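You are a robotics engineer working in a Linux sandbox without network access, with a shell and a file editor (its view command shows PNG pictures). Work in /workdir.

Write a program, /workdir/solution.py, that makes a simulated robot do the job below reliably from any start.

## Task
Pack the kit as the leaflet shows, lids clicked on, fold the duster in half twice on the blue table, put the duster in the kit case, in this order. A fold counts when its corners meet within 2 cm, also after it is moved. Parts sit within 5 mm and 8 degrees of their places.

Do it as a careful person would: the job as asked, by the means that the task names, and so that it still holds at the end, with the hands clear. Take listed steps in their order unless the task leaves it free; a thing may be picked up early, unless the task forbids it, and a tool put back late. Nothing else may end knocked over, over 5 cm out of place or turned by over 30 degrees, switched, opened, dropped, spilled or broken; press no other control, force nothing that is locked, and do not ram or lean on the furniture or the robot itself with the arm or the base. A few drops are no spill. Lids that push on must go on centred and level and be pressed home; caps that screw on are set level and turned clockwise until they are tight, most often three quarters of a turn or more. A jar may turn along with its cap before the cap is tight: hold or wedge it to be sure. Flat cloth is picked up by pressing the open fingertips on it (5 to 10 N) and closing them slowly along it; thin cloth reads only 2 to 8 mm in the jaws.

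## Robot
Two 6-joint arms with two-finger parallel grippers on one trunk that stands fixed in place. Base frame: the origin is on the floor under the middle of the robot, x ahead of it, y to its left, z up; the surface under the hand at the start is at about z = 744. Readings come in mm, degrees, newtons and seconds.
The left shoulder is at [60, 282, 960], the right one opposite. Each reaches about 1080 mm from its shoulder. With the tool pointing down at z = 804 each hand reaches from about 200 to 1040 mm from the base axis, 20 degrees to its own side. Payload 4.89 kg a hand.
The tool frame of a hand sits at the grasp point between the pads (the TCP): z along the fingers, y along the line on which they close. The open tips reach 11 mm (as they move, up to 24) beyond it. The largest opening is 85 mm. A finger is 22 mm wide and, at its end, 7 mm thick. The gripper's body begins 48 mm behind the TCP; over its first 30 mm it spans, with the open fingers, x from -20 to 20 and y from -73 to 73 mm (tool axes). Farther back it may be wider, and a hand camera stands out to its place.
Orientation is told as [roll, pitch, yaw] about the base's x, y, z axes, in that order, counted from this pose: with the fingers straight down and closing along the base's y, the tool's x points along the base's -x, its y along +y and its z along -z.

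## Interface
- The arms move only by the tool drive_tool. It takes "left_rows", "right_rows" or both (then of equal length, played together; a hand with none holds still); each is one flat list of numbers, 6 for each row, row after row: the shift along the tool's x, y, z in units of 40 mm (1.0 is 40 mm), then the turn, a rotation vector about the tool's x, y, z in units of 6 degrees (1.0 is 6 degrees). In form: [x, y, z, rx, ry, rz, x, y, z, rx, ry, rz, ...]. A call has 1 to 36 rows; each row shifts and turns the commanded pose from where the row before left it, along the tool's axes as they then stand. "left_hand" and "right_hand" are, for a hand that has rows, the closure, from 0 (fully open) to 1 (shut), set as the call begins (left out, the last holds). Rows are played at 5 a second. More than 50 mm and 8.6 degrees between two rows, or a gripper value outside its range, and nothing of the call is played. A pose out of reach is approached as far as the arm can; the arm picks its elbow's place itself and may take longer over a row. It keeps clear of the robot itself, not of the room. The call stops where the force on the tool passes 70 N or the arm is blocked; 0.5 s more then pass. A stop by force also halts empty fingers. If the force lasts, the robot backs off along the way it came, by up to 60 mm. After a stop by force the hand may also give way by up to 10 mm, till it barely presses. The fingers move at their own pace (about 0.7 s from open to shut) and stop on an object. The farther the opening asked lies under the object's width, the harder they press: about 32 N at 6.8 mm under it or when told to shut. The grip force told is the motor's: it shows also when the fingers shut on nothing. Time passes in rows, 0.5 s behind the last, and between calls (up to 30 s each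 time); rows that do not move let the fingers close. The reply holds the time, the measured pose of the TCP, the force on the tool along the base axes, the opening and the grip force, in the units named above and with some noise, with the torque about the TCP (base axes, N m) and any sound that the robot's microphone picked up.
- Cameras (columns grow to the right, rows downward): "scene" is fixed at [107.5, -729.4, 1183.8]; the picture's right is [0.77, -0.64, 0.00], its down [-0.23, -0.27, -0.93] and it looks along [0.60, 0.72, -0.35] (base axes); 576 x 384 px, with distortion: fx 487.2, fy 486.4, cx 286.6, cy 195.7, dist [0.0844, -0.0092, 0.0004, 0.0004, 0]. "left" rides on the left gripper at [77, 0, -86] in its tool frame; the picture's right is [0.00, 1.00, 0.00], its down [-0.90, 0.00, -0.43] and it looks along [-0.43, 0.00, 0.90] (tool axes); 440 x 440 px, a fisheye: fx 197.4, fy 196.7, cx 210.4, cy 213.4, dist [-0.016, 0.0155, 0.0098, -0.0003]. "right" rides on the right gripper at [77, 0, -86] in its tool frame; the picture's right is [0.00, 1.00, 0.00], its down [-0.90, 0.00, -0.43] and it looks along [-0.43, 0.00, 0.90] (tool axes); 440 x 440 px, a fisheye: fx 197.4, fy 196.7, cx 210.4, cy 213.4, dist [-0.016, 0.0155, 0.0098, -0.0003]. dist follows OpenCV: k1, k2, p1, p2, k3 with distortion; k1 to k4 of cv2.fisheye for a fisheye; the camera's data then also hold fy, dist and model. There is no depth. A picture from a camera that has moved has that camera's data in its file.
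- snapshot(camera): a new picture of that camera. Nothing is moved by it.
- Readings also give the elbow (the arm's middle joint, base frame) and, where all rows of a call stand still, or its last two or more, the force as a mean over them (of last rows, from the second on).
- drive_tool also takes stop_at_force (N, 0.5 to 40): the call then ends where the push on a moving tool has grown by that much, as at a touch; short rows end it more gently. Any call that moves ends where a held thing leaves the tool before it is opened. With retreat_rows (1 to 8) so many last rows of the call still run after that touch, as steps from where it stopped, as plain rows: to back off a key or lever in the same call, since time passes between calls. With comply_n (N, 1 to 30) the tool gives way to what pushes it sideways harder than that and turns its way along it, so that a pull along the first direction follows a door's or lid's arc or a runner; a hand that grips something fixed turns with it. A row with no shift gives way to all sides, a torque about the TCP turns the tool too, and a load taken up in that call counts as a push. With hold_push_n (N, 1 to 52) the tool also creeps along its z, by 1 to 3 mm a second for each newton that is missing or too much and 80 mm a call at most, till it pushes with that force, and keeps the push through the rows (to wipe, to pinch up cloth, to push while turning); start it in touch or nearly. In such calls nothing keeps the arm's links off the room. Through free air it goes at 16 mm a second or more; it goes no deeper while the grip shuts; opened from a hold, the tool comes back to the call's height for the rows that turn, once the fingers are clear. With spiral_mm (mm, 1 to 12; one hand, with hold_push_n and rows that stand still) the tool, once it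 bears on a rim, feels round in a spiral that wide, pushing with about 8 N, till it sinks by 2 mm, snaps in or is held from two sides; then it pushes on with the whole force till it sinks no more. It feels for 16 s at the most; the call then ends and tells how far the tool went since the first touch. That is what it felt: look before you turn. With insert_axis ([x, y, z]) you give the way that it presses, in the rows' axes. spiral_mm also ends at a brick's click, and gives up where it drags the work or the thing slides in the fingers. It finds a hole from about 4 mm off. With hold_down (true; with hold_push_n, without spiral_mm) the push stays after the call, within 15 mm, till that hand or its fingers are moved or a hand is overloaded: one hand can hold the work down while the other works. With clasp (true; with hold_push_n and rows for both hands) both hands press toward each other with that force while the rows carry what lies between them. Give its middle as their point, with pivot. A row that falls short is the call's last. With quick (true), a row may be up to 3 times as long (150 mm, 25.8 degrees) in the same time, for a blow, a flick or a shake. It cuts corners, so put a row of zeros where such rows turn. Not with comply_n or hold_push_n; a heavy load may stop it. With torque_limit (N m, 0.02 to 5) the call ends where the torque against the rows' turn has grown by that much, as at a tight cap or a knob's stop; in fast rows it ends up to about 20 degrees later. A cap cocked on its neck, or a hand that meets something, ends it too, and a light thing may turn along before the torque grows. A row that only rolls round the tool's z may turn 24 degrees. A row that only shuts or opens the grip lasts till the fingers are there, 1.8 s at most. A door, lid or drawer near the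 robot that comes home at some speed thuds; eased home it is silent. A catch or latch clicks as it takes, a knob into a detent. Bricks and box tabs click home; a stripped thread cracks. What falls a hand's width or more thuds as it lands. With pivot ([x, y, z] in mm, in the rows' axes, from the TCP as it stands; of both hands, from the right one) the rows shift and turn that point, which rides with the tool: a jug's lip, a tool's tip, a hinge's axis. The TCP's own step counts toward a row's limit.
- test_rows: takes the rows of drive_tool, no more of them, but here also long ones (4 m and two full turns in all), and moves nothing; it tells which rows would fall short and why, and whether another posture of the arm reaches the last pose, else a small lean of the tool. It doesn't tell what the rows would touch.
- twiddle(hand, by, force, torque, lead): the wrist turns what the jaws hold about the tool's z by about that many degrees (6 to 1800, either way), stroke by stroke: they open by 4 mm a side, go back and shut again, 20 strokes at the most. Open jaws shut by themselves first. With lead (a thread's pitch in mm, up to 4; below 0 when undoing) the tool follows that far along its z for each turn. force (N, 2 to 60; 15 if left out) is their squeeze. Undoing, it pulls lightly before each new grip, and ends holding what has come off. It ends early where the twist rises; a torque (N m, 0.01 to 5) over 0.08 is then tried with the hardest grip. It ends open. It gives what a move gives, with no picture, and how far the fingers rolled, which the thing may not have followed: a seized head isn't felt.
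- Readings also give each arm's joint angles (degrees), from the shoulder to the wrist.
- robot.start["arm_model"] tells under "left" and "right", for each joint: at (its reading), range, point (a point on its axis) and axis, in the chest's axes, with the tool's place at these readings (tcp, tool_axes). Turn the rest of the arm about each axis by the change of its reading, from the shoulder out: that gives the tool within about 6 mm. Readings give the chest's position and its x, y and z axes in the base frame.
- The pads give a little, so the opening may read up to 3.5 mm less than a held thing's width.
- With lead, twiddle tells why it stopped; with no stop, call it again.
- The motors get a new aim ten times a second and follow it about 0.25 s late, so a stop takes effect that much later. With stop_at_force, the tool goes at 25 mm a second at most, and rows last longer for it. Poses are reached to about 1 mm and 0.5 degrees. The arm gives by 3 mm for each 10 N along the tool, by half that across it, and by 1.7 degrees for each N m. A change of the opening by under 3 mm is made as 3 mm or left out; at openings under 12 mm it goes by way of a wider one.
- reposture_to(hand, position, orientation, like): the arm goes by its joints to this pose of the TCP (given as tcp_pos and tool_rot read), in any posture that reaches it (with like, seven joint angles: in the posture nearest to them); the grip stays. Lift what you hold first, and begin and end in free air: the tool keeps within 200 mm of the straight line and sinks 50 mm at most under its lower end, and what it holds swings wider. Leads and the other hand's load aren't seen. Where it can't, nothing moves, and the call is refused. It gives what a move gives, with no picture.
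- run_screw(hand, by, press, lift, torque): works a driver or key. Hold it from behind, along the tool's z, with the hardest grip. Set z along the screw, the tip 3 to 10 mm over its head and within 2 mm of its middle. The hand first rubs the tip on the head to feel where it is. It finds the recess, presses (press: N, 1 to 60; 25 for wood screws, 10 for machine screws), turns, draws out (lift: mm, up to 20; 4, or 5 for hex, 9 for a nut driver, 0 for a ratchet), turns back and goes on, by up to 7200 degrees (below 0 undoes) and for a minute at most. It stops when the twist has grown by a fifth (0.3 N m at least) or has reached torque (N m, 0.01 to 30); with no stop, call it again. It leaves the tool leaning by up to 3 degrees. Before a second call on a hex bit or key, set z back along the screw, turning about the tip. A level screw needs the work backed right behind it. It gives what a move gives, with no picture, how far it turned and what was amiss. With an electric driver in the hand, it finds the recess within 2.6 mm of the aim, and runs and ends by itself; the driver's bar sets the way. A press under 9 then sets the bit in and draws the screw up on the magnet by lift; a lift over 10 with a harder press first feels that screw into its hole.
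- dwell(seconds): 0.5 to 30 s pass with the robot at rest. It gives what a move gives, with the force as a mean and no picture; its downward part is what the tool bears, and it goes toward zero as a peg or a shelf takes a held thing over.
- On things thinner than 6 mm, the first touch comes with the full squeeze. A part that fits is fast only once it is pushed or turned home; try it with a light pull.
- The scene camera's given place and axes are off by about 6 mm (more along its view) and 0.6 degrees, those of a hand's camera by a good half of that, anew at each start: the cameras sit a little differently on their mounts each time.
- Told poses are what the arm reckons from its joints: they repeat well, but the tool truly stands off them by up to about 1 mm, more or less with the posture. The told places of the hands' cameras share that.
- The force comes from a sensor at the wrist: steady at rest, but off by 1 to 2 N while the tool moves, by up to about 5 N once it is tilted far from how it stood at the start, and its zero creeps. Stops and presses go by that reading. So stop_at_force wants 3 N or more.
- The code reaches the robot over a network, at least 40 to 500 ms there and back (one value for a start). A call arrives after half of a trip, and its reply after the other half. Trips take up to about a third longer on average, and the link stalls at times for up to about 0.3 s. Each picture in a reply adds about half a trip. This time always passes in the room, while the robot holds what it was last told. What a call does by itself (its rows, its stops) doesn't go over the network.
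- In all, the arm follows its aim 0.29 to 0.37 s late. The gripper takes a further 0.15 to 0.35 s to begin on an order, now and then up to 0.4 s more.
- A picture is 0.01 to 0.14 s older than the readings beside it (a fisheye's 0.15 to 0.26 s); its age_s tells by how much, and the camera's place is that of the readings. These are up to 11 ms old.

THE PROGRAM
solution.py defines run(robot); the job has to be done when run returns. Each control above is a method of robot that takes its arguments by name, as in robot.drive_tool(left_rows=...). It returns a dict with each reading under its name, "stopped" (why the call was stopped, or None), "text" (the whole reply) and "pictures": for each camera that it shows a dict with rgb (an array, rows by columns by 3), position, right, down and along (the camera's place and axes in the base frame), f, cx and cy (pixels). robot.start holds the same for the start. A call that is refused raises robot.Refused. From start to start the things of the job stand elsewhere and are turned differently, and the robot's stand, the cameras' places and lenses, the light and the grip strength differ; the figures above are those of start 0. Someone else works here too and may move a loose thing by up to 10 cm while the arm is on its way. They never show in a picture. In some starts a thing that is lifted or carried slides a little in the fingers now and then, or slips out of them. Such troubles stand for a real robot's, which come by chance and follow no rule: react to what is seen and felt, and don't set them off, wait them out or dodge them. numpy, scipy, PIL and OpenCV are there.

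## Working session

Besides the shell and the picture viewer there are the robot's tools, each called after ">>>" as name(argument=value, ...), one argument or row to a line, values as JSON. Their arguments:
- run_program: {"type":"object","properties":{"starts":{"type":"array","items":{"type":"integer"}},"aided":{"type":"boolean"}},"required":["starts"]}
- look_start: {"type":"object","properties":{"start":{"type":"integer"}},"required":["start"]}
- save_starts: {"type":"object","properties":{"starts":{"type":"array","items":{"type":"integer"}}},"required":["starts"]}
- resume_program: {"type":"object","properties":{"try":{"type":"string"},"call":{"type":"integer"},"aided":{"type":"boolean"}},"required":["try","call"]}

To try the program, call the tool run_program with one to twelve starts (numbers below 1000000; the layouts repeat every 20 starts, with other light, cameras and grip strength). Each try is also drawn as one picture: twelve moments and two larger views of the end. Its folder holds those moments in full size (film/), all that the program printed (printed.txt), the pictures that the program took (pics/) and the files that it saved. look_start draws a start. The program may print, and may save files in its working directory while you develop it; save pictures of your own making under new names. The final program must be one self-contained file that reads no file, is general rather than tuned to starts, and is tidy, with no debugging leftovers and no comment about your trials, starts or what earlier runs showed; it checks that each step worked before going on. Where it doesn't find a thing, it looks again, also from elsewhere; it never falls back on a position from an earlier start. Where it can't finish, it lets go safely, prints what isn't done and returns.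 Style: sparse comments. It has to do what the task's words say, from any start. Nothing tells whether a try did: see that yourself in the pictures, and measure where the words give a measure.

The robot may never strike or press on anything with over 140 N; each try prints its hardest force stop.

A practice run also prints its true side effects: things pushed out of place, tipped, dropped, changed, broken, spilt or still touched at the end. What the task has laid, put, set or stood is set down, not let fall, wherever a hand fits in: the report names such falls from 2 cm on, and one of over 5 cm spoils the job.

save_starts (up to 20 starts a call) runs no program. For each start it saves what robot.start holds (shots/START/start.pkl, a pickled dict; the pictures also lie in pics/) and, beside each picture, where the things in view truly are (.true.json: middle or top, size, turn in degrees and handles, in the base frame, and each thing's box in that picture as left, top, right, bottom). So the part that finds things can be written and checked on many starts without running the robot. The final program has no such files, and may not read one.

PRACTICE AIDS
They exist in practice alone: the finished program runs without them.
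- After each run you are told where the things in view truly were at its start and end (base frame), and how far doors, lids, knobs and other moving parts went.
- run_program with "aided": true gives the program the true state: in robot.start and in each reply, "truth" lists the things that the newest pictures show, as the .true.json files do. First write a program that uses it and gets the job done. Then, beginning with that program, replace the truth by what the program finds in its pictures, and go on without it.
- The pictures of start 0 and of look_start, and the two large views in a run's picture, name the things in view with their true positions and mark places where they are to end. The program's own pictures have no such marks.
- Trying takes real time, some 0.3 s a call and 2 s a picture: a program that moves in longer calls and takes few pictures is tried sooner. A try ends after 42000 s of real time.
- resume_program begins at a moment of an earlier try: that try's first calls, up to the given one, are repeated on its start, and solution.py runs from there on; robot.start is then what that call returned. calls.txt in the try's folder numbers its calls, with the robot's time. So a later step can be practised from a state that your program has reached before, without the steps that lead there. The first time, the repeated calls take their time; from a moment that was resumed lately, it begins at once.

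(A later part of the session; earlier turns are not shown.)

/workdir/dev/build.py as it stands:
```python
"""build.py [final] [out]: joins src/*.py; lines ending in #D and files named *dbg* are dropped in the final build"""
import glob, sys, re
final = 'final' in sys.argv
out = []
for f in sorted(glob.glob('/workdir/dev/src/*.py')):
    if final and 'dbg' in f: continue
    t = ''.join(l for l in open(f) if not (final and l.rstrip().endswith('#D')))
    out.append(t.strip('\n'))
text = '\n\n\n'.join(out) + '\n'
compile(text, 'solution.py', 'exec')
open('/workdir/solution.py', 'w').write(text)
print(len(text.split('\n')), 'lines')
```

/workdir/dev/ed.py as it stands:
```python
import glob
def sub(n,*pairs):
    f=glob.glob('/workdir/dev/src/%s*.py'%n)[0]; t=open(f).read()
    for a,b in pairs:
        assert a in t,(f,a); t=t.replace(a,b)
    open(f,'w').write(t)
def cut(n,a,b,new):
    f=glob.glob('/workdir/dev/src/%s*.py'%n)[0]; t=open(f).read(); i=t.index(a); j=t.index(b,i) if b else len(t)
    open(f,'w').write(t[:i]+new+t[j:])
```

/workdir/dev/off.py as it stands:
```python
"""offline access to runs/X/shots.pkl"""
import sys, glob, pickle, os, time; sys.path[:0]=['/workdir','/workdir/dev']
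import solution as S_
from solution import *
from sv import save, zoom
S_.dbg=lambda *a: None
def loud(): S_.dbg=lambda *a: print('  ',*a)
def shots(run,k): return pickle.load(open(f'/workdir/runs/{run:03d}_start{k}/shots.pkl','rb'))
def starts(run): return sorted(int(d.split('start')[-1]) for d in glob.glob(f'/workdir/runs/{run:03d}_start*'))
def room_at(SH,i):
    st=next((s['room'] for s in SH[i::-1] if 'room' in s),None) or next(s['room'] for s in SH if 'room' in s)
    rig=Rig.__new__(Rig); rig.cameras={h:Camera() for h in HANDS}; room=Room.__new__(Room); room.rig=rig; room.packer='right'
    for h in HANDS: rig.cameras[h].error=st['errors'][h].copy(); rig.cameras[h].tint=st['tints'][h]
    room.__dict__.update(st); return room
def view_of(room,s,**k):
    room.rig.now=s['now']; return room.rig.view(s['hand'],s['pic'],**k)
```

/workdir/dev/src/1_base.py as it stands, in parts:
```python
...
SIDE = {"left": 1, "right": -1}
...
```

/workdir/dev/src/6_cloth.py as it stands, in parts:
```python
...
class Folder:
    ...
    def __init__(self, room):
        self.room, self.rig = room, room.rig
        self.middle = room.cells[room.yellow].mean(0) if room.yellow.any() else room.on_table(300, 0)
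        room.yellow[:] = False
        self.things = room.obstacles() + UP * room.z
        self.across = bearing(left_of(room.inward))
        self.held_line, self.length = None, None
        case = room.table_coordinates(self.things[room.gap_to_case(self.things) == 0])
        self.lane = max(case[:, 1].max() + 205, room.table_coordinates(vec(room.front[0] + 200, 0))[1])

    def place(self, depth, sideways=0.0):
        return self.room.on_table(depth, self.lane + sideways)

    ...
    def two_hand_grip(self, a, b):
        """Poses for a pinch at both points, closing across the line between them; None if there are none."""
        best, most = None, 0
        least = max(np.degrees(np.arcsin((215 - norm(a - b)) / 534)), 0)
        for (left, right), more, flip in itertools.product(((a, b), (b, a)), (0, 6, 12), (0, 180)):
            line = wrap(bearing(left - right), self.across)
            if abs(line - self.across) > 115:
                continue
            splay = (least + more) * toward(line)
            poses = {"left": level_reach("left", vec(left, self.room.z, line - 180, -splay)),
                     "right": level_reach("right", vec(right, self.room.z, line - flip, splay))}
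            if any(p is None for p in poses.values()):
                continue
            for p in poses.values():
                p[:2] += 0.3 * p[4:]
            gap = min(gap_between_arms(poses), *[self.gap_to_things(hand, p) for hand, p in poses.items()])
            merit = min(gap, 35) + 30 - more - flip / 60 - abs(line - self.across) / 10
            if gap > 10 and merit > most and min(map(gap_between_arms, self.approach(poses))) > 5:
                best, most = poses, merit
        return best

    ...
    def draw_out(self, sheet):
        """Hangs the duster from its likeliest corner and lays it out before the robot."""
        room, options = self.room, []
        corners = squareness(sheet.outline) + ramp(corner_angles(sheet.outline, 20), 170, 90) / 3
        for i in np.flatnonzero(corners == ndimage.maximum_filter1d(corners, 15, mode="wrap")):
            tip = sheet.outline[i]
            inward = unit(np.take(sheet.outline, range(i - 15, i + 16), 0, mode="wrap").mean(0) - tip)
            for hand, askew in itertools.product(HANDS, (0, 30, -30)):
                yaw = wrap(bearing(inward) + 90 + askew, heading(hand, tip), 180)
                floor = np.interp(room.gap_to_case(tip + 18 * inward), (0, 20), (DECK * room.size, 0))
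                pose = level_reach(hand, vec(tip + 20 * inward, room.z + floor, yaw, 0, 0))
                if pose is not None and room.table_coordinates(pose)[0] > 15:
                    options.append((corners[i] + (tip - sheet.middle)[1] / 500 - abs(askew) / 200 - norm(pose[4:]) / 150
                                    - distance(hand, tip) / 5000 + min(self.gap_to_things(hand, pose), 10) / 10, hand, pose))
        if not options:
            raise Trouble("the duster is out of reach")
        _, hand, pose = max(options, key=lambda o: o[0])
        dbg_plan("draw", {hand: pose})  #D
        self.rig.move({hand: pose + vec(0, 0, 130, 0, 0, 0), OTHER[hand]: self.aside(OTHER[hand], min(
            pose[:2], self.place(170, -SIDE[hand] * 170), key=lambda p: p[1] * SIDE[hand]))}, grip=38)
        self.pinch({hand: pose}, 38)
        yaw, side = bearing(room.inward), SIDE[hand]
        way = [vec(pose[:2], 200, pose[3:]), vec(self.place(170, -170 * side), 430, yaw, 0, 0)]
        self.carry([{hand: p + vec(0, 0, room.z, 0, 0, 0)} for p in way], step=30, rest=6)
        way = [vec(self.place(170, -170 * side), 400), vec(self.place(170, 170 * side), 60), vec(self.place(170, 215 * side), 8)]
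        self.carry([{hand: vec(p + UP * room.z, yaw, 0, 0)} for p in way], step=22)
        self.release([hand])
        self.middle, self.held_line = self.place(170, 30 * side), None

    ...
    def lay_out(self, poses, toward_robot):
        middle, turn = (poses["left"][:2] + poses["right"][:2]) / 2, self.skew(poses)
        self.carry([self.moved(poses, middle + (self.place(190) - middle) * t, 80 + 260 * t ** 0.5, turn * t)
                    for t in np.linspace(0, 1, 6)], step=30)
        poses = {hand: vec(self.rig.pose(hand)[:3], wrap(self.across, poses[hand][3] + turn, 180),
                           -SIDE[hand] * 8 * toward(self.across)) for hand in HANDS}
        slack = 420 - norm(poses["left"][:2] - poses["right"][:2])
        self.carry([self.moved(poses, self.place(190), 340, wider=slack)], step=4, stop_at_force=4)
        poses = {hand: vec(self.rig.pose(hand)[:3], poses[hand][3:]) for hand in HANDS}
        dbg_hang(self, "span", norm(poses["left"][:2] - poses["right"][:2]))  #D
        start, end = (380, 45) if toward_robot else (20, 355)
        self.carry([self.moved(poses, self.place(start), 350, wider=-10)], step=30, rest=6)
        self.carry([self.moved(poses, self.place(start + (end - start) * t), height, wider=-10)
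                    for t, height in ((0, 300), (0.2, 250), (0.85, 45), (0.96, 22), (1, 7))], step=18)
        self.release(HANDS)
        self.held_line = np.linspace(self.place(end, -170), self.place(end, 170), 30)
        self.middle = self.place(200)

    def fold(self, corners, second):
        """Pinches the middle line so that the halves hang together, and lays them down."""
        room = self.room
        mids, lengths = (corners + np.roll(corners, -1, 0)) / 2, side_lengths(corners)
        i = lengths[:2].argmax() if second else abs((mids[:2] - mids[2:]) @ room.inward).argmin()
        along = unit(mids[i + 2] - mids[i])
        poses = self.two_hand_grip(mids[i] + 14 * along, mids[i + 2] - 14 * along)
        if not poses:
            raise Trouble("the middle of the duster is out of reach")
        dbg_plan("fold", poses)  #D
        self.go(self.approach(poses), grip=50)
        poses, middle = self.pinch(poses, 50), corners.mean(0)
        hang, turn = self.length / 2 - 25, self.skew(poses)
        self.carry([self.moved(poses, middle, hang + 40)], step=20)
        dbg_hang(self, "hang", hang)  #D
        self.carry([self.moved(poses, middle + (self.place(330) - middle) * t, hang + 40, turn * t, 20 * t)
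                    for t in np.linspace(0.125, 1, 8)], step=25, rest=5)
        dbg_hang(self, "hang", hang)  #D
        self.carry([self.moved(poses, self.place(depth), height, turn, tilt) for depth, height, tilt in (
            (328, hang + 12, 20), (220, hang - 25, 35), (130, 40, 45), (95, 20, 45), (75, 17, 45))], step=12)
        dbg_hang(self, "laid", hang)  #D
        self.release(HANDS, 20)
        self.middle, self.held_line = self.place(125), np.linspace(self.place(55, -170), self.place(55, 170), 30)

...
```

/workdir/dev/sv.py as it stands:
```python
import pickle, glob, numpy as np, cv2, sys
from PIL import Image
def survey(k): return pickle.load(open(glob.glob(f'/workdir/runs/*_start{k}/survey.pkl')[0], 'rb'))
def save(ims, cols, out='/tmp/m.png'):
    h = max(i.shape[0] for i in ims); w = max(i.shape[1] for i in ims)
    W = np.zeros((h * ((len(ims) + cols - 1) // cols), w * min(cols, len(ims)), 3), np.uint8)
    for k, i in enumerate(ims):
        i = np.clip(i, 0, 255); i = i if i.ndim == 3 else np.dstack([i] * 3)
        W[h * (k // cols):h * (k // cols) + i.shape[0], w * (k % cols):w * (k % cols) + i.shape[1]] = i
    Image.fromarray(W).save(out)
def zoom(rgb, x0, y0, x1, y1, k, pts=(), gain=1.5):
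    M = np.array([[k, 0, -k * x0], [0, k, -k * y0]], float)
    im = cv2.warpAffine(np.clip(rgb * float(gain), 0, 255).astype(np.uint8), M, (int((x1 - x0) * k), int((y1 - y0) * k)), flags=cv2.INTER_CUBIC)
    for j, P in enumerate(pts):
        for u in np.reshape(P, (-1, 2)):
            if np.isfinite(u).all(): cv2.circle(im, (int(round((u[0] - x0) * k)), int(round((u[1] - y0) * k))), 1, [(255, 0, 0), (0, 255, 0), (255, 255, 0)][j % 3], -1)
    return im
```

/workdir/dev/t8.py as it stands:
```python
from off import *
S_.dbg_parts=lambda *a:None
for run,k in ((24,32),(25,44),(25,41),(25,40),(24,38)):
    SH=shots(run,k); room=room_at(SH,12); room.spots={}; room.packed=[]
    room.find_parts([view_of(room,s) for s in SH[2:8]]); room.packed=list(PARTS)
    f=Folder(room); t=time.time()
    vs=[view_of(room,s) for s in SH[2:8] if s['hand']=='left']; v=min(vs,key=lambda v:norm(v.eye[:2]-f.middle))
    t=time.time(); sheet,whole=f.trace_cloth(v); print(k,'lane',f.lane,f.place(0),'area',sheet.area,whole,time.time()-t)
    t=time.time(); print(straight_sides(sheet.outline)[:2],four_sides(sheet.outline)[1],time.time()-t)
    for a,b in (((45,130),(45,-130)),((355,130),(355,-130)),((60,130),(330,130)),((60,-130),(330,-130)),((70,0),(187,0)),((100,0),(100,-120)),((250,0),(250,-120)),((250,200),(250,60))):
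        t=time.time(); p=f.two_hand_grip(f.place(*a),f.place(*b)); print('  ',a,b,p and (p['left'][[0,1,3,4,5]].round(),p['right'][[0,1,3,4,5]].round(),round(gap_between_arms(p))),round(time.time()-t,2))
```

```bash
cd /workdir/dev && python3 - <<'E'
from ed import *
sub(6,("case[:, 1].max() + 205","case[:, 1].max() + 180"),
("for (left, right), more, flip in itertools.product(((a, b), (b, a)), (0, 6, 12), (0, 180)):","for (left, right), more, flips in itertools.product(((a, b), (b, a)), (0, 6, 12), ((0, 0), (0, 180), (180, 0))):"),
("line - 180, -splay","line - 180 + flips[0], -splay"),("line - flip, splay","line - flips[1], splay"),("- flip / 60","- sum(flips) / 30"),
("merit = min(gap, 35) + 30 -","merit = min(gap, 30) + 40 -"),
("self.place(170, -SIDE[hand] * 170)","self.place(135, -SIDE[hand] * 150)"),("self.place(170, -170 * side)","self.place(135, 45 - 190 * side)"),
("self.place(170, 170 * side)","self.place(135, 45 + 150 * side)"),("self.place(170, 215 * side)","self.place(135, 45 + 190 * side)"),("self.place(170, 30 * side)","self.place(135, 45)"),
("(380, 45) if toward_robot else (20, 355)","(365, 30) if toward_robot else (15, 345)"),
("(self.place(330) - middle)","(self.place(305) - middle)"),
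("(328, hang + 12, 20), (220, hang - 25, 35), (130, 40, 45), (95, 20, 45), (75, 17, 45)","(303, hang + 12, 20), (195, hang - 25, 35), (105, 40, 45), (70, 20, 45), (50, 17, 45)"),
("self.place(125), np.linspace(self.place(55, -170), self.place(55, 170), 30)","self.place(100), np.linspace(self.place(30, -170), self.place(30, 170), 30)"))
E
python3 build.py; sed -i 's/((355,130),(355,-130))/((290,130),(290,-130))/; s/((70,0),(187,0))/((42,0),(159,0))/; s/((60,130),(330,130)),//; s/((100,0),(100,-120)),//' t8.py; python3 t8.py | grep -v float64 | grep -E "lane|290|42, 0"
```

```text
1393 lines
32 lane 147.7310791015625 [488.59 246.4 ] area 20065.903564396314 True 0.11186766624450684
   (290, 130) (290, -130) (array([763., 406., -84.,   0.,  -0.]), array([790., 149.,  96.,  -0.,   4.]), 157) 0.01
   (42, 0) (159, 0) (array([537., 252.,   6.,  22.,   2.]), array([646., 263., 186.,  -3.,  -0.]), 34) 0.02
44 lane 191.3165283203125 [537.73 113.09] area 22289.55841257167 True 0.1131124496459961
   (290, 130) (290, -130) (array([811., 275., -83.,   0.,  -0.]), array([841.,  17.,  97.,  -0.,   0.]), 140) 0.01
   (42, 0) (159, 0) (array([584., 118.,   7.,  16.,   2.]), array([691., 131., 187., -16.,  -2.]), 57) 0.01
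41 lane -38.96972656249997 [231.75  52.89] area 22759.875633894 True 0.12220644950866699
   (290, 130) (290, -130) (array([528., 167., -93.,  -0.,  -0.]), array([514., -92.,  87.,   0.,   0.]), 140) 0.01
   (42, 0) (159, 0) (array([277.,  50.,  -3.,  11.,  -1.]), array([387.,  45., 177., -11.,   1.]), 29) 0.02
40 lane 118.77825927734374 [413.91  93.58] area 23183.143257957418 True 0.13535022735595703
   (290, 130) (290, -130) (array([695., 241., -86.,   0.,  -0.]), array([711., -18.,  94.,  -0.,   0.]), 140) 0.01
   (42, 0) (159, 0) (array([461.,  96.,   4.,  17.,   1.]), array([568., 103., 184., -17.,  -1.]), 62) 0.02
38 lane 174.46807861328125 [512.98 197.42] area 23066.296269331593 True 0.1186521053314209
   (290, 130) (290, -130) (array([796., 341., -87.,   0.,  -0.]), array([809.,  82.,  93.,  -0.,   0.]), 140) 0.01
   (42, 0) (159, 0) (array([560., 200.,   3.,  17.,   1.]), array([669., 205., 183.,  -9.,  -0.]), 33) 0.02
```

>>> run_program(
  starts=[52,53,54,61],
  aided=true,
)

```text
start 52: the program ran to its end; ended at 928 s after 388 calls; force stops 0; side effects: none; picture: runs/027_start52/film.png
truly, at the start (base frame, mm): kit case middle [756.0, -90.0, 745.0], turned -144.0 degrees; cleaner bottle middle [614.0, 278.0, 777.0], turned 52.0 degrees; suede brush middle [744.0, 566.0, 749.0], turned 68.0 degrees; brown cream jar middle [639.0, 149.0, 752.0], turned -116.0 degrees; black cream jar middle [541.0, 294.0, 752.0], turned 170.0 degrees; bottle cap middle [500.0, 533.0, 744.0], turned 34.0 degrees; brown jar lid middle [632.0, 441.0, 739.0], turned 56.0 degrees; black jar lid middle [536.0, 385.0, 739.0], turned 42.0 degrees; duster middle [885.0, 431.0, 753.0], its own corners [[797.0, 468.0, 743.0], [870.0, 416.0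, 738.0], [848.0, 374.0, 738.0], [907.0, 542.0, 734.0]], 25% lying open; blue table top [866.0, 133.0, 733.0], turned -84.0 degrees; kit case top [730.0, -55.0, 737.0], turned -144.0 degrees
truly, at the end (base frame, mm): kit case middle [757.0, -89.0, 745.0], turned -144.0 degrees; cleaner bottle middle [890.0, -108.0, 787.0], turned 62.0 degrees; suede brush middle [734.0, -220.0, 758.0], turned 36.0 degrees; black cream jar middle [787.0, -183.0, 761.0], turned -151.0 degrees; bottle cap middle [890.0, -108.0, 825.0], turned 16.0 degrees; brown jar lid middle [841.0, -145.0, 779.0], turned 110.0 degrees; black jar lid middle [787.0, -183.0, 779.0], turned 100.0 degrees; duster middle [715.0, 260.0, 735.0], its own corners [[838.0, 419.0, 734.0], [553.0, 388.0, 736.0], [585.0, 102.0, 734.0], [849.0, 162.0, 734.0]], 96% lying open; blue table top [866.0, 133.0, 733.0], turned -84.0 degrees; kit case top [731.0, -54.0, 737.0], turned -144.0 degrees; kit leaflet middle [1059.0, 43.0, 862.0], turned -80.0 degrees
Not done: the duster is not folded and in the case

start 53: the program ran to its end; ended at 732 s after 314 calls; force stops 0; side effects: kit cloth is still touched; picture: runs/027_start53/film.png
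truly, at the start (base frame, mm): kit case middle [697.0, -186.0, 757.0], turned -16.0 degrees; cleaner bottle middle [605.0, 537.0, 790.0], turned -17.0 degrees; suede brush middle [515.0, 393.0, 761.0], turned -120.0 degrees; brown cream jar middle [582.0, 606.0, 764.0], turned -148.0 degrees; black cream jar middle [580.0, 238.0, 764.0], turned -26.0 degrees; bottle cap middle [510.0, 133.0, 756.0], turned -77.0 degrees; brown jar lid middle [670.0, 192.0, 751.0], turned -172.0 degrees; black jar lid middle [493.0, 64.0, 751.0], turned -125.0 degrees; duster middle [752.0, 364.0, 769.0], its own corners [[684.0, 423.0, 751.0], [744.0, 366.0, 746.0], [701.0, 311.0, 762.0], [799.0, 465.0, 746.0]], 24% lying open; blue table top [764.0, 85.0, 745.0], turned -87.0 degrees; kit case top [685.0, -229.0, 749.0], turned -16.0 degrees
truly, at the end (base frame, mm): kit case middle [696.0, -186.0, 757.0], turned -16.0 degrees; cleaner bottle middle [627.0, -69.0, 799.0], turned -79.0 degrees; suede brush middle [813.0, -121.0, 770.0], turned -16.0 degrees; brown cream jar middle [686.0, -87.0, 774.0], turned -106.0 degrees; black cream jar middle [751.0, -103.0, 774.0], turned -64.0 degrees; bottle cap middle [627.0, -69.0, 838.0], turned -135.0 degrees; brown jar lid middle [686.0, -87.0, 791.0], turned 130.0 degrees; black jar lid middle [751.0, -103.0, 791.0], turned 175.0 degrees; duster middle [525.0, 149.0, 750.0], its own corners [[596.0, 300.0, 746.0], [576.0, 276.0, 746.0], [583.0, -1.0, 760.0], [583.0, 8.0, 756.0]], 48% lying open; blue table top [764.0, 85.0, 745.0], turned -87.0 degrees
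Not done: a hand did not get where it was sent

start 54: the program ran to its end; ended at 639 s after 285 calls; force stops 0; side effects: none; picture: runs/027_start54/film.png
truly, at the start (base frame, mm): kit case middle [701.0, -441.0, 748.0], turned 106.0 degrees; cleaner bottle middle [572.0, 152.0, 782.0], turned 91.0 degrees; suede brush middle [468.0, 249.0, 752.0], turned -121.0 degrees; brown cream jar middle [578.0, -37.0, 756.0], turned -69.0 degrees; black cream jar middle [667.0, -61.0, 756.0], turned -167.0 degrees; bottle cap middle [607.0, 343.0, 747.0], turned -115.0 degrees; brown jar lid middle [587.0, -176.0, 742.0], turned 144.0 degrees; black jar lid middle [474.0, 27.0, 742.0], turned 68.0 degrees; duster middle [766.0, 168.0, 757.0], its own corners [[677.0, 182.0, 751.0], [719.0, 156.0, 737.0], [766.0, 93.0, 749.0], [795.0, 256.0, 737.0]], 22% lying open; blue table top [768.0, -133.0, 736.0], turned -89.0 degrees; kit case top [744.0, -428.0, 740.0], turned 106.0 degrees
truly, at the end (base frame, mm): kit case middle [701.0, -441.0, 748.0], turned 106.0 degrees; cleaner bottle middle [636.0, -565.0, 792.0], turned -21.0 degrees; suede brush middle [579.0, -371.0, 762.0], turned -74.0 degrees; brown cream jar middle [618.0, -504.0, 765.0], turned -168.0 degrees; black cream jar middle [600.0, -436.0, 765.0], turned 99.0 degrees; bottle cap middle [636.0, -565.0, 832.0], turned 140.0 degrees; brown jar lid middle [618.0, -504.0, 783.0], turned 58.0 degrees; black jar lid middle [600.0, -436.0, 783.0], turned -41.0 degrees; duster middle [775.0, -461.0, 753.0], its own corners [[816.0, -487.0, 742.0], [715.0, -490.0, 743.0], [696.0, -512.0, 741.0], [819.0, -573.0, 742.0]], 32% lying open; blue table top [768.0, -133.0, 736.0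], turned -89.0 degrees; kit case top [745.0, -428.0, 740.0], turned 106.0 degrees; kit leaflet middle [992.0, -295.0, 863.0], turned -90.0 degrees

start 61: the program ran to its end; ended at 261 s after 140 calls; force stops 0; side effects: none; picture: runs/027_start61/film.png
truly, at the start (base frame, mm): kit case middle [505.0, -304.0, 755.0], turned -7.0 degrees; cleaner bottle middle [279.0, 344.0, 792.0], turned -115.0 degrees; suede brush middle [378.0, 441.0, 760.0], turned 18.0 degrees; brown cream jar middle [420.0, 230.0, 764.0], turned 57.0 degrees; black cream jar middle [583.0, 37.0, 764.0], turned -106.0 degrees; bottle cap middle [406.0, 552.0, 755.0], turned -115.0 degrees; brown jar lid middle [310.0, -22.0, 749.0], turned 93.0 degrees; black jar lid middle [431.0, -18.0, 749.0], turned 61.0 degrees; duster middle [544.0, 387.0, 764.0], its own corners [[471.0, 454.0, 746.0], [528.0, 376.0, 743.0], [500.0, 349.0, 780.0], [600.0, 489.0, 743.0]], 28% lying open; blue table top [592.0, 63.0, 743.0], turned -93.0 degrees; kit case top [499.0, -352.0, 747.0], turned -7.0 degrees; kit leaflet middle [813.0, -101.0, 869.0], turned -89.0 degrees
truly, at the end (base frame, mm): kit case middle [505.0, -303.0, 755.0], turned -7.0 degrees; cleaner bottle middle [279.0, 344.0, 792.0], turned -115.0 degrees; suede brush middle [624.0, -213.0, 770.0], turned -7.0 degrees; brown cream jar middle [476.0, -195.0, 774.0], turned 0.0 degrees; black cream jar middle [553.0, -204.0, 774.0], turned -143.0 degrees; bottle cap middle [406.0, 552.0, 755.0], turned -115.0 degrees; brown jar lid middle [476.0, -195.0, 793.0], turned 44.0 degrees; black jar lid middle [553.0, -204.0, 793.0], turned 11.0 degrees; duster middle [544.0, 387.0, 764.0], its own corners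 [[471.0, 454.0, 746.0], [528.0, 376.0, 743.0], [500.0, 349.0, 780.0], [600.0, 489.0, 743.0]], 28% lying open; blue table top [592.0, 63.0, 743.0], turned -93.0 degrees; kit case top [499.0, -352.0, 747.0], turned -7.0 degrees
Not done: a hand did not get where it was sent
```

```bash
cd /workdir
cat > dev/tops.py <<'E'
"""tops.py RUN [starts] [-s scale] : one row of top views per start"""
import sys,glob,cv2,numpy as np
from sv import save
a=sys.argv[1:]; sc=0.42; cols=10; last=None
for o in ('-s','-c','-l'):
    if o in a:
        i=a.index(o); v=float(a[i+1]); del a[i:i+2]
        if o=='-s': sc=v
        elif o=='-c': cols=int(v)
        else: last=int(v)
run=int(a[0]); ks=a[1:] or sorted((d.split('start')[-1] for d in glob.glob(f'/workdir/runs/{run:03d}_start*')),key=int)
ims=[]
for k in ks:
    fs=sorted(glob.glob(f'/workdir/runs/{run:03d}_start{k}/top*.png'))
    for f in fs[-(last or 0):]:
        im=cv2.resize(cv2.imread(f)[...,::-1],None,fx=sc,fy=sc,interpolation=cv2.INTER_AREA); cv2.putText(im,k+'/'+f[-6:-4],(2,12),0,.45,(255,255,255)); ims.append(im)
    while fs and len(ims)%cols and not last: ims.append(0*im)
save(ims,cols)
E
python3 dev/tops.py 27 -s 0.62 -c 6; grep -E "TROUBLE|PLAN|WIDTH|span|SHAPE" runs/027_start5*/log.txt | cut -c15-150 | sed 's/log.txt://; s/array//g; s/  */ /g' | grep -v PLAN | cut -c1-110
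```

```text
52/SHAPE 0 [130.94 167.56 171.63 185.59] [0.35 0.41 0.42 0.69] [ 7.11 56.62 14.63 24.01] 0.78
52/WIDTH [2.8] [([ 0.15, 0.62, 12.24, -0.27, 0.31, -0.07])]
52/SHAPE 0 [145.35 292.13 126.73 334.17] [0.81 0.25 0.35 0.94] [31.43 1.05 46.98 14.59] 0.91
52/WIDTH [2.5, 6.8] [([ 0.04, -0.04, 12.74, -0.16, 0.1 , -0.02]), ([ 0.31, -0.25, 13.04, -0.06, 0.41, 0.02])]
52/HANG span 295.54 tip 338.91 [[171, 77, 255], [206, -51, 209], [216, 207, 117], [182, 330, 345]] 10:140 20:1
52/SHAPE 0 [149.51 283.1 276.66 312.5 ] [0.52 1.01 1.01 0.07] [10.67 1.08 0.88 0.62] 0.99
52/WIDTH [2.5, 2.5] [([ 0.42, 0.3 , 12.64, -0.07, 0.13, 0.07]), ([-0.68, -0.36, 13.04, 0.03, -0.07, 0.13])]
52/HANG span 260.31 tip 339.79 [[197, 11, 76], [197, 2, 335], [189, 297, 339], [185, 294, 72]] 10:259 20:389 2
52/SHAPE 0 [291.95 290.11 274.68 288.14] [1.01 0.81 1.01 1.01] [ 2.82 12.1 1.65 2.81] 0.99
52/WIDTH [2.5, 2.5] [([ 1.07, 0.07, 12.44, -0.08, 0.08, 0.21]), ([-0.33, 0.25, 12.04, 0.22, -0.32, 0.16])]
52/HANG span 251.47 tip 340.4 [[189, 4, 339], [204, 291, 327], [181, 311, 88], [192, 20, 75]] 10:286 20:396 21
52/SHAPE 0 [289.67 293.27 281.86 290.76] [1.01 0.94 0.95 1.01] [1.14 6.8 9.7 2.22] 1.0
52/WIDTH [2.5, 0.0] [([ 0.15, 0.18, 12.94, 0.1 , -0.01, 0.2 ]), ([ 0.55, 0.12, 11.74, -0.1 , 0.09, 0.11])]
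52/TROUBLE duster the fingers missed the duster
52/SHAPE 0 [289.05 293.64 252.73 290.17] [0.88 0.89 0.96 1. ] [ 2.07 10.52 7.52 1.28] 0.99
52/WIDTH [2.5, 2.0] [([-0.63, 0.43, 12.94, -0.26, -0.2 , 0.01]), ([ 0.39, 0.32, 11.74, -0.06, 0.11, 0.2 ])]
52/HANG span 263.07 tip 340.69 [[187, 3, 76], [186, 291, 77], [189, 300, 339], [190, -1, 340]] 10:287 20:397 2
52/SHAPE 0 [280.74 291.18 288.5 290.11] [1.01 0.95 0.9 0.53] [ 0.37 5.47 5.97 43.58] 0.96
52/WIDTH [2.8] [([ 0.37, -1.02, 12.84, -0.11, 0.32, -0.24])]
52/SHAPE 0 [174.73 303.27 196.36 353.03] [0.32 0.14 0.31 0.59] [49.97 43.12 85.27 15.27] 0.73
52/WIDTH [2.5, 3.5] [([-0.02, -0.61, 12.69, -0.06, -0.09, 0.08]), ([ 0.08, 0.82, 13.8 , 0.14, 0.01, 0.14])]
52/HANG span 203.79 tip 341.48 [[226, 133, 131], [196, 293, 344], [173, 104, 268], [196, 26, 208]] 10:268 20:1
52/SHAPE 0 [199.67 246.48 285.35 281.47] [0.27 0.33 0.9 0.15] [71.93 12.77 9.02 13.37] 0.8
52/WIDTH [2.0, 0.0] [([ 0.37, -0.6 , 15.14, 0.1 , 0.21, -0.24]), ([ 4.72, -3.39, 16.74, 0.16, 0.02, -0.17])]
52/TROUBLE duster the fingers missed the duster
52/SHAPE 0 [226.5 246.79 294.96 284.59] [0.28 0.37 0.78 0.12] [86.91 12.01 5.65 24.91] 0.77
52/WIDTH [2.8, 0.0] [([ 0.59, 0.17, 13.84, 0.42, 0.03, -0.36]), ([ 5.2 , -2.3 , 15.8 , -0.02, -0.27, -0.08])]
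52/TROUBLE duster the fingers missed the duster
52/SHAPE 0 [247.64 254.23 289.24 279.52] [0.3 0.42 0.81 0.18] [104.63 12.21 5.18 20.34] 0.75
52/WIDTH [2.5, 0.0] [([ 0.33, 0.63, 12.44, 0.13, 0.35, -0.19]), ([ 6.14, -3.22, 20.94, -0.15, 0.1 , -0.03])]
52/TROUBLE duster the fingers missed the duster
52/SHAPE 0 [258.85 257.96 269.2 282.08] [0.31 0.48 0.81 0.18] [110.02 15.11 1.62 20.09] 0.77
52/WIDTH [2.5, 2.5] [([-0.37, 0.35, 12.25, -0.02, 0.08, 0.14]), ([ 0.82, -0.29, 12.45, 0.28, -0.12, 0. ])]
52/HANG span 233.29 tip 340.97 [[191, 285, 339], [182, 277, 72], [196, 10, 77], [186, 12, 329]] 10:267 20:380 
53/TROUBLE brown lid the brown lid is not where it was
53/TROUBLE cap the cap is not home
53/SHAPE 0 [140.39 182.36 160.2 186.27] [0.4 0.87 0.46 0.32] [29.4 6.07 4.84 72.11] 0.76
53/WIDTH [2.7] [([-0.06, -0.06, 12.37, -0.12, 0.05, 0.3 ])]
53/SHAPE 0 [141.5 268.62 104.61 306.08] [0.49 0.39 0.55 0.81] [27.88 22.31 18.35 17.96] 0.93
53/WIDTH [1.9, 3.0] [([ 0.22, -1.4 , 13.12, 0.15, 0.21, 0.02]), ([-0.38, 0.35, 12.62, -0.04, -0.29, 0.19])]
53/HANG span 186.06 tip 340.63 [[175, -34, 333], [187, -23, 267], [180, 30, 141], [170, 172, 293]] 10:67 20:20
53/SHAPE 0 [210.7 264.34 156.32 244.52] [0.26 0.16 0.36 0.92] [ 6.43 77.77 52.07 17.77] 0.77
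53/WIDTH [0.0, 2.3] [([ 1.43, -2.37, 13.75, 0.14, 0.29, 0.14]), ([-1.31, 2.61, 11.85, -0.19, 0.03, 0.02])]
53/TROUBLE duster the fingers missed the duster
53/SHAPE 0 [191.99 288.42 167.07 242.48] [0.34 0.22 0.34 0.84] [ 1.5 103.46 60.16 19. ] 0.74
53/WIDTH [2.3, 2.3] [([-1.65, -0.41, 14.38, 0.2 , 0.03, 0.26]), ([ 1.18, 1.29, 14.18, -0.07, -0.2 , 0.07])]
53/HANG span 351.34 tip 340.12 [[197, -141, 274], [207, 45, 229], [192, 268, 328], [197, 85, 152]] 10:191 20:4
53/SHAPE 0 [262.89 290.98 269.36 288.46] [0.39 0.17 0.9 0.89] [ 3.55 131.91 1.72 18.69] 0.73
53/WIDTH [2.7, 2.3] [([ 0.16, 0.37, 12.99, 0.16, 0.12, 0.09]), ([ 0.65, -0.05, 9.6 , -0.14, 0.15, 0.52])]
53/HANG span 205.66 tip 339.8 [[195, -62, 67], [207, 197, 109], [188, 178, 337], [180, -79, 343]] 10:262 20:36
53/SHAPE 0 [286.3 290.2 260.25 277.74] [1.01 1. 0.8 0.96] [ 2.99 5.45 11.83 9.01] 0.99
53/WIDTH [2.3, 2.3] [([ 0.56, 0.1 , 11.57, 0.24, 0.19, 0.11]), ([ 0.43, -0.06, 11.17, 0.04, -0.01, 0.2 ])]
53/HANG span 260.83 tip 339.88 [[190, 228, 337], [178, 193, 87], [200, -64, 83], [189, -69, 338]] 10:252 20:38
53/SHAPE 0 [281.47 292.74 287.77 286.69] [1.03 0.9 0.99 0.86] [ 8.43 1.14 7.06 11.74] 0.99
53/WIDTH [2.7, 2.7] [([ 0.15, 0.32, 12.17, 0.18, 0.2 , 0.01]), ([-0.39, -0.47, 14.07, -0.02, 0.2 , 0.11])]
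53/TROUBLE duster a hand did not get where it was sent
54/SHAPE 0 [128.94 164.33 169.66 137.29] [0.32 0.46 0.54 0.53] [33.69 36.45 15.18 11.36] 0.77
54/WIDTH [4.1] [([-0.21, -0.12, 12.92, 0.05, -0.27, -0.17])]
54/SHAPE 0 [160.79 252.43 163.34 257.55] [0.55 0.56 0.44 0.84] [ 2.35 23.42 40.9 20.79] 0.9
54/WIDTH [2.0, 0.0] [([-0.18, -0.13, 14.72, 0.29, 0.13, 0.15]), ([-0.2 , 0.56, 13.13, 0.18, -0.02, -0.05])]
54/TROUBLE duster the fingers missed the duster
54/SHAPE 0 [176.05 237.84 166.2 255.28] [0.47 0.58 0.4 0.84] [ 9.11 3.09 46.39 10.69] 0.93
54/WIDTH [2.4, 0.0] [([-4.27, -0.43, 13.55, 0.08, -0.15, 0.16]), ([ 4.12, 0.19, 15.12, -0.05, -0.23, 0.35])]
54/TROUBLE duster the fingers missed the duster
54/SHAPE 0 [182.54 244.37 179.88 257.46] [0.51 0.45 0.37 0.76] [12.09 4.48 58.47 8.69] 0.91
54/WIDTH [2.4, 0.0] [([-4.27, -0.4 , 14.92, 0.1 , -0.03, 0.07]), ([ 3.73, 0.69, 15.73, -0.15, 0.09, 0.27])]
54/TROUBLE duster the fingers missed the duster
54/SHAPE 0 [183.58 255.21 192.39 256.6 ] [0.57 0.29 0.34 0.84] [ 7.93 10.02 68.8 9.14] 0.91
54/WIDTH [2.0, 2.4] [([ 0.11, -0.48, 14.65, 0.23, 0.19, -0.29]), ([ 0.87, 1.73, 12.55, -0.18, 0.23, 0.26])]
54/HANG span 198.55 tip 341.16 [[189, 9, 343], [191, 53, 77], [231, 273, 88], [170, 291, 327]] 10:269 20:369 2
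54/SHAPE 0 [295.44 275.59 262.8 296.93] [0.87 0.77 0.71 0.39] [10.51 14.04 3.75 28.92] 0.95
54/WIDTH [2.4, 1.7] [([-0.98, -0.05, 12.24, 0.15, -0.04, -0.21]), ([-0.27, -0.52, 16.84, 0.05, -0.23, -0.12])]
54/HANG span 196.96 tip 340.45 [[198, 6, 341], [247, 254, 338], [215, 288, 74], [196, 57, 49]] 10:252 20:388 2
54/SHAPE 0 [293.56 252.31 283.19 263.15] [1.01 0.79 0.23 0.76] [ 4.21 5.78 5.71 50.51] 0.92
54/WIDTH [2.4, 2.4] [([ 0.1 , 0.24, 12.42, 0.16, 0.3 , -0.03]), ([-0.6 , -0.45, 12.02, 0.16, 0.11, 0.09])]
54/HANG span 271.96 tip 340.62 [[189, -23, 342], [176, 5, 82], [203, 275, 75], [191, 280, 342]] 10:261 20:400 
54/SHAPE 0 [282.24 289.1 280.77 292.71] [0.8 0.84 1.01 1.01] [ 2.64 17.28 3.31 1.78] 0.99
54/WIDTH [10.5, 2.7] [([ 0.04, 0.9 , 12.12, -0.09, -0.1 , -0. ]), ([ 0.13, -0.2 , 12.72, 0.11, 0.1 , 0. ])]
54/SHAPE 1 [145.15 301.46 148.68 303.71] [1.02 0.84 1.02 1. ] [0.95 5.67 7.92 0.82] 0.99
54/WIDTH [3.1, 4.1] [([ 3.98, -0.17, 15.91, -0.26, -0.07, -0.46]), ([-4.03, 0.77, 15.49, -0.5 , 0.27, 0.14])]
54/SHAPE 2 [156.83 155.5 156. 148.88] [1.01 1.02 1.01 0.99] [9.11 4.46 2.96 6.03] 0.99
54/WIDTH [2.0] [([ 3.28, 0.82, 20.02, 0.07, -0.61, 0.08])]
54/SHAPE 2 [174.57 227.41 130.32 256.68] [0.49 0.54 0.55 0.24] [68.83 28.24 19.86 14.07] 0.81
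```

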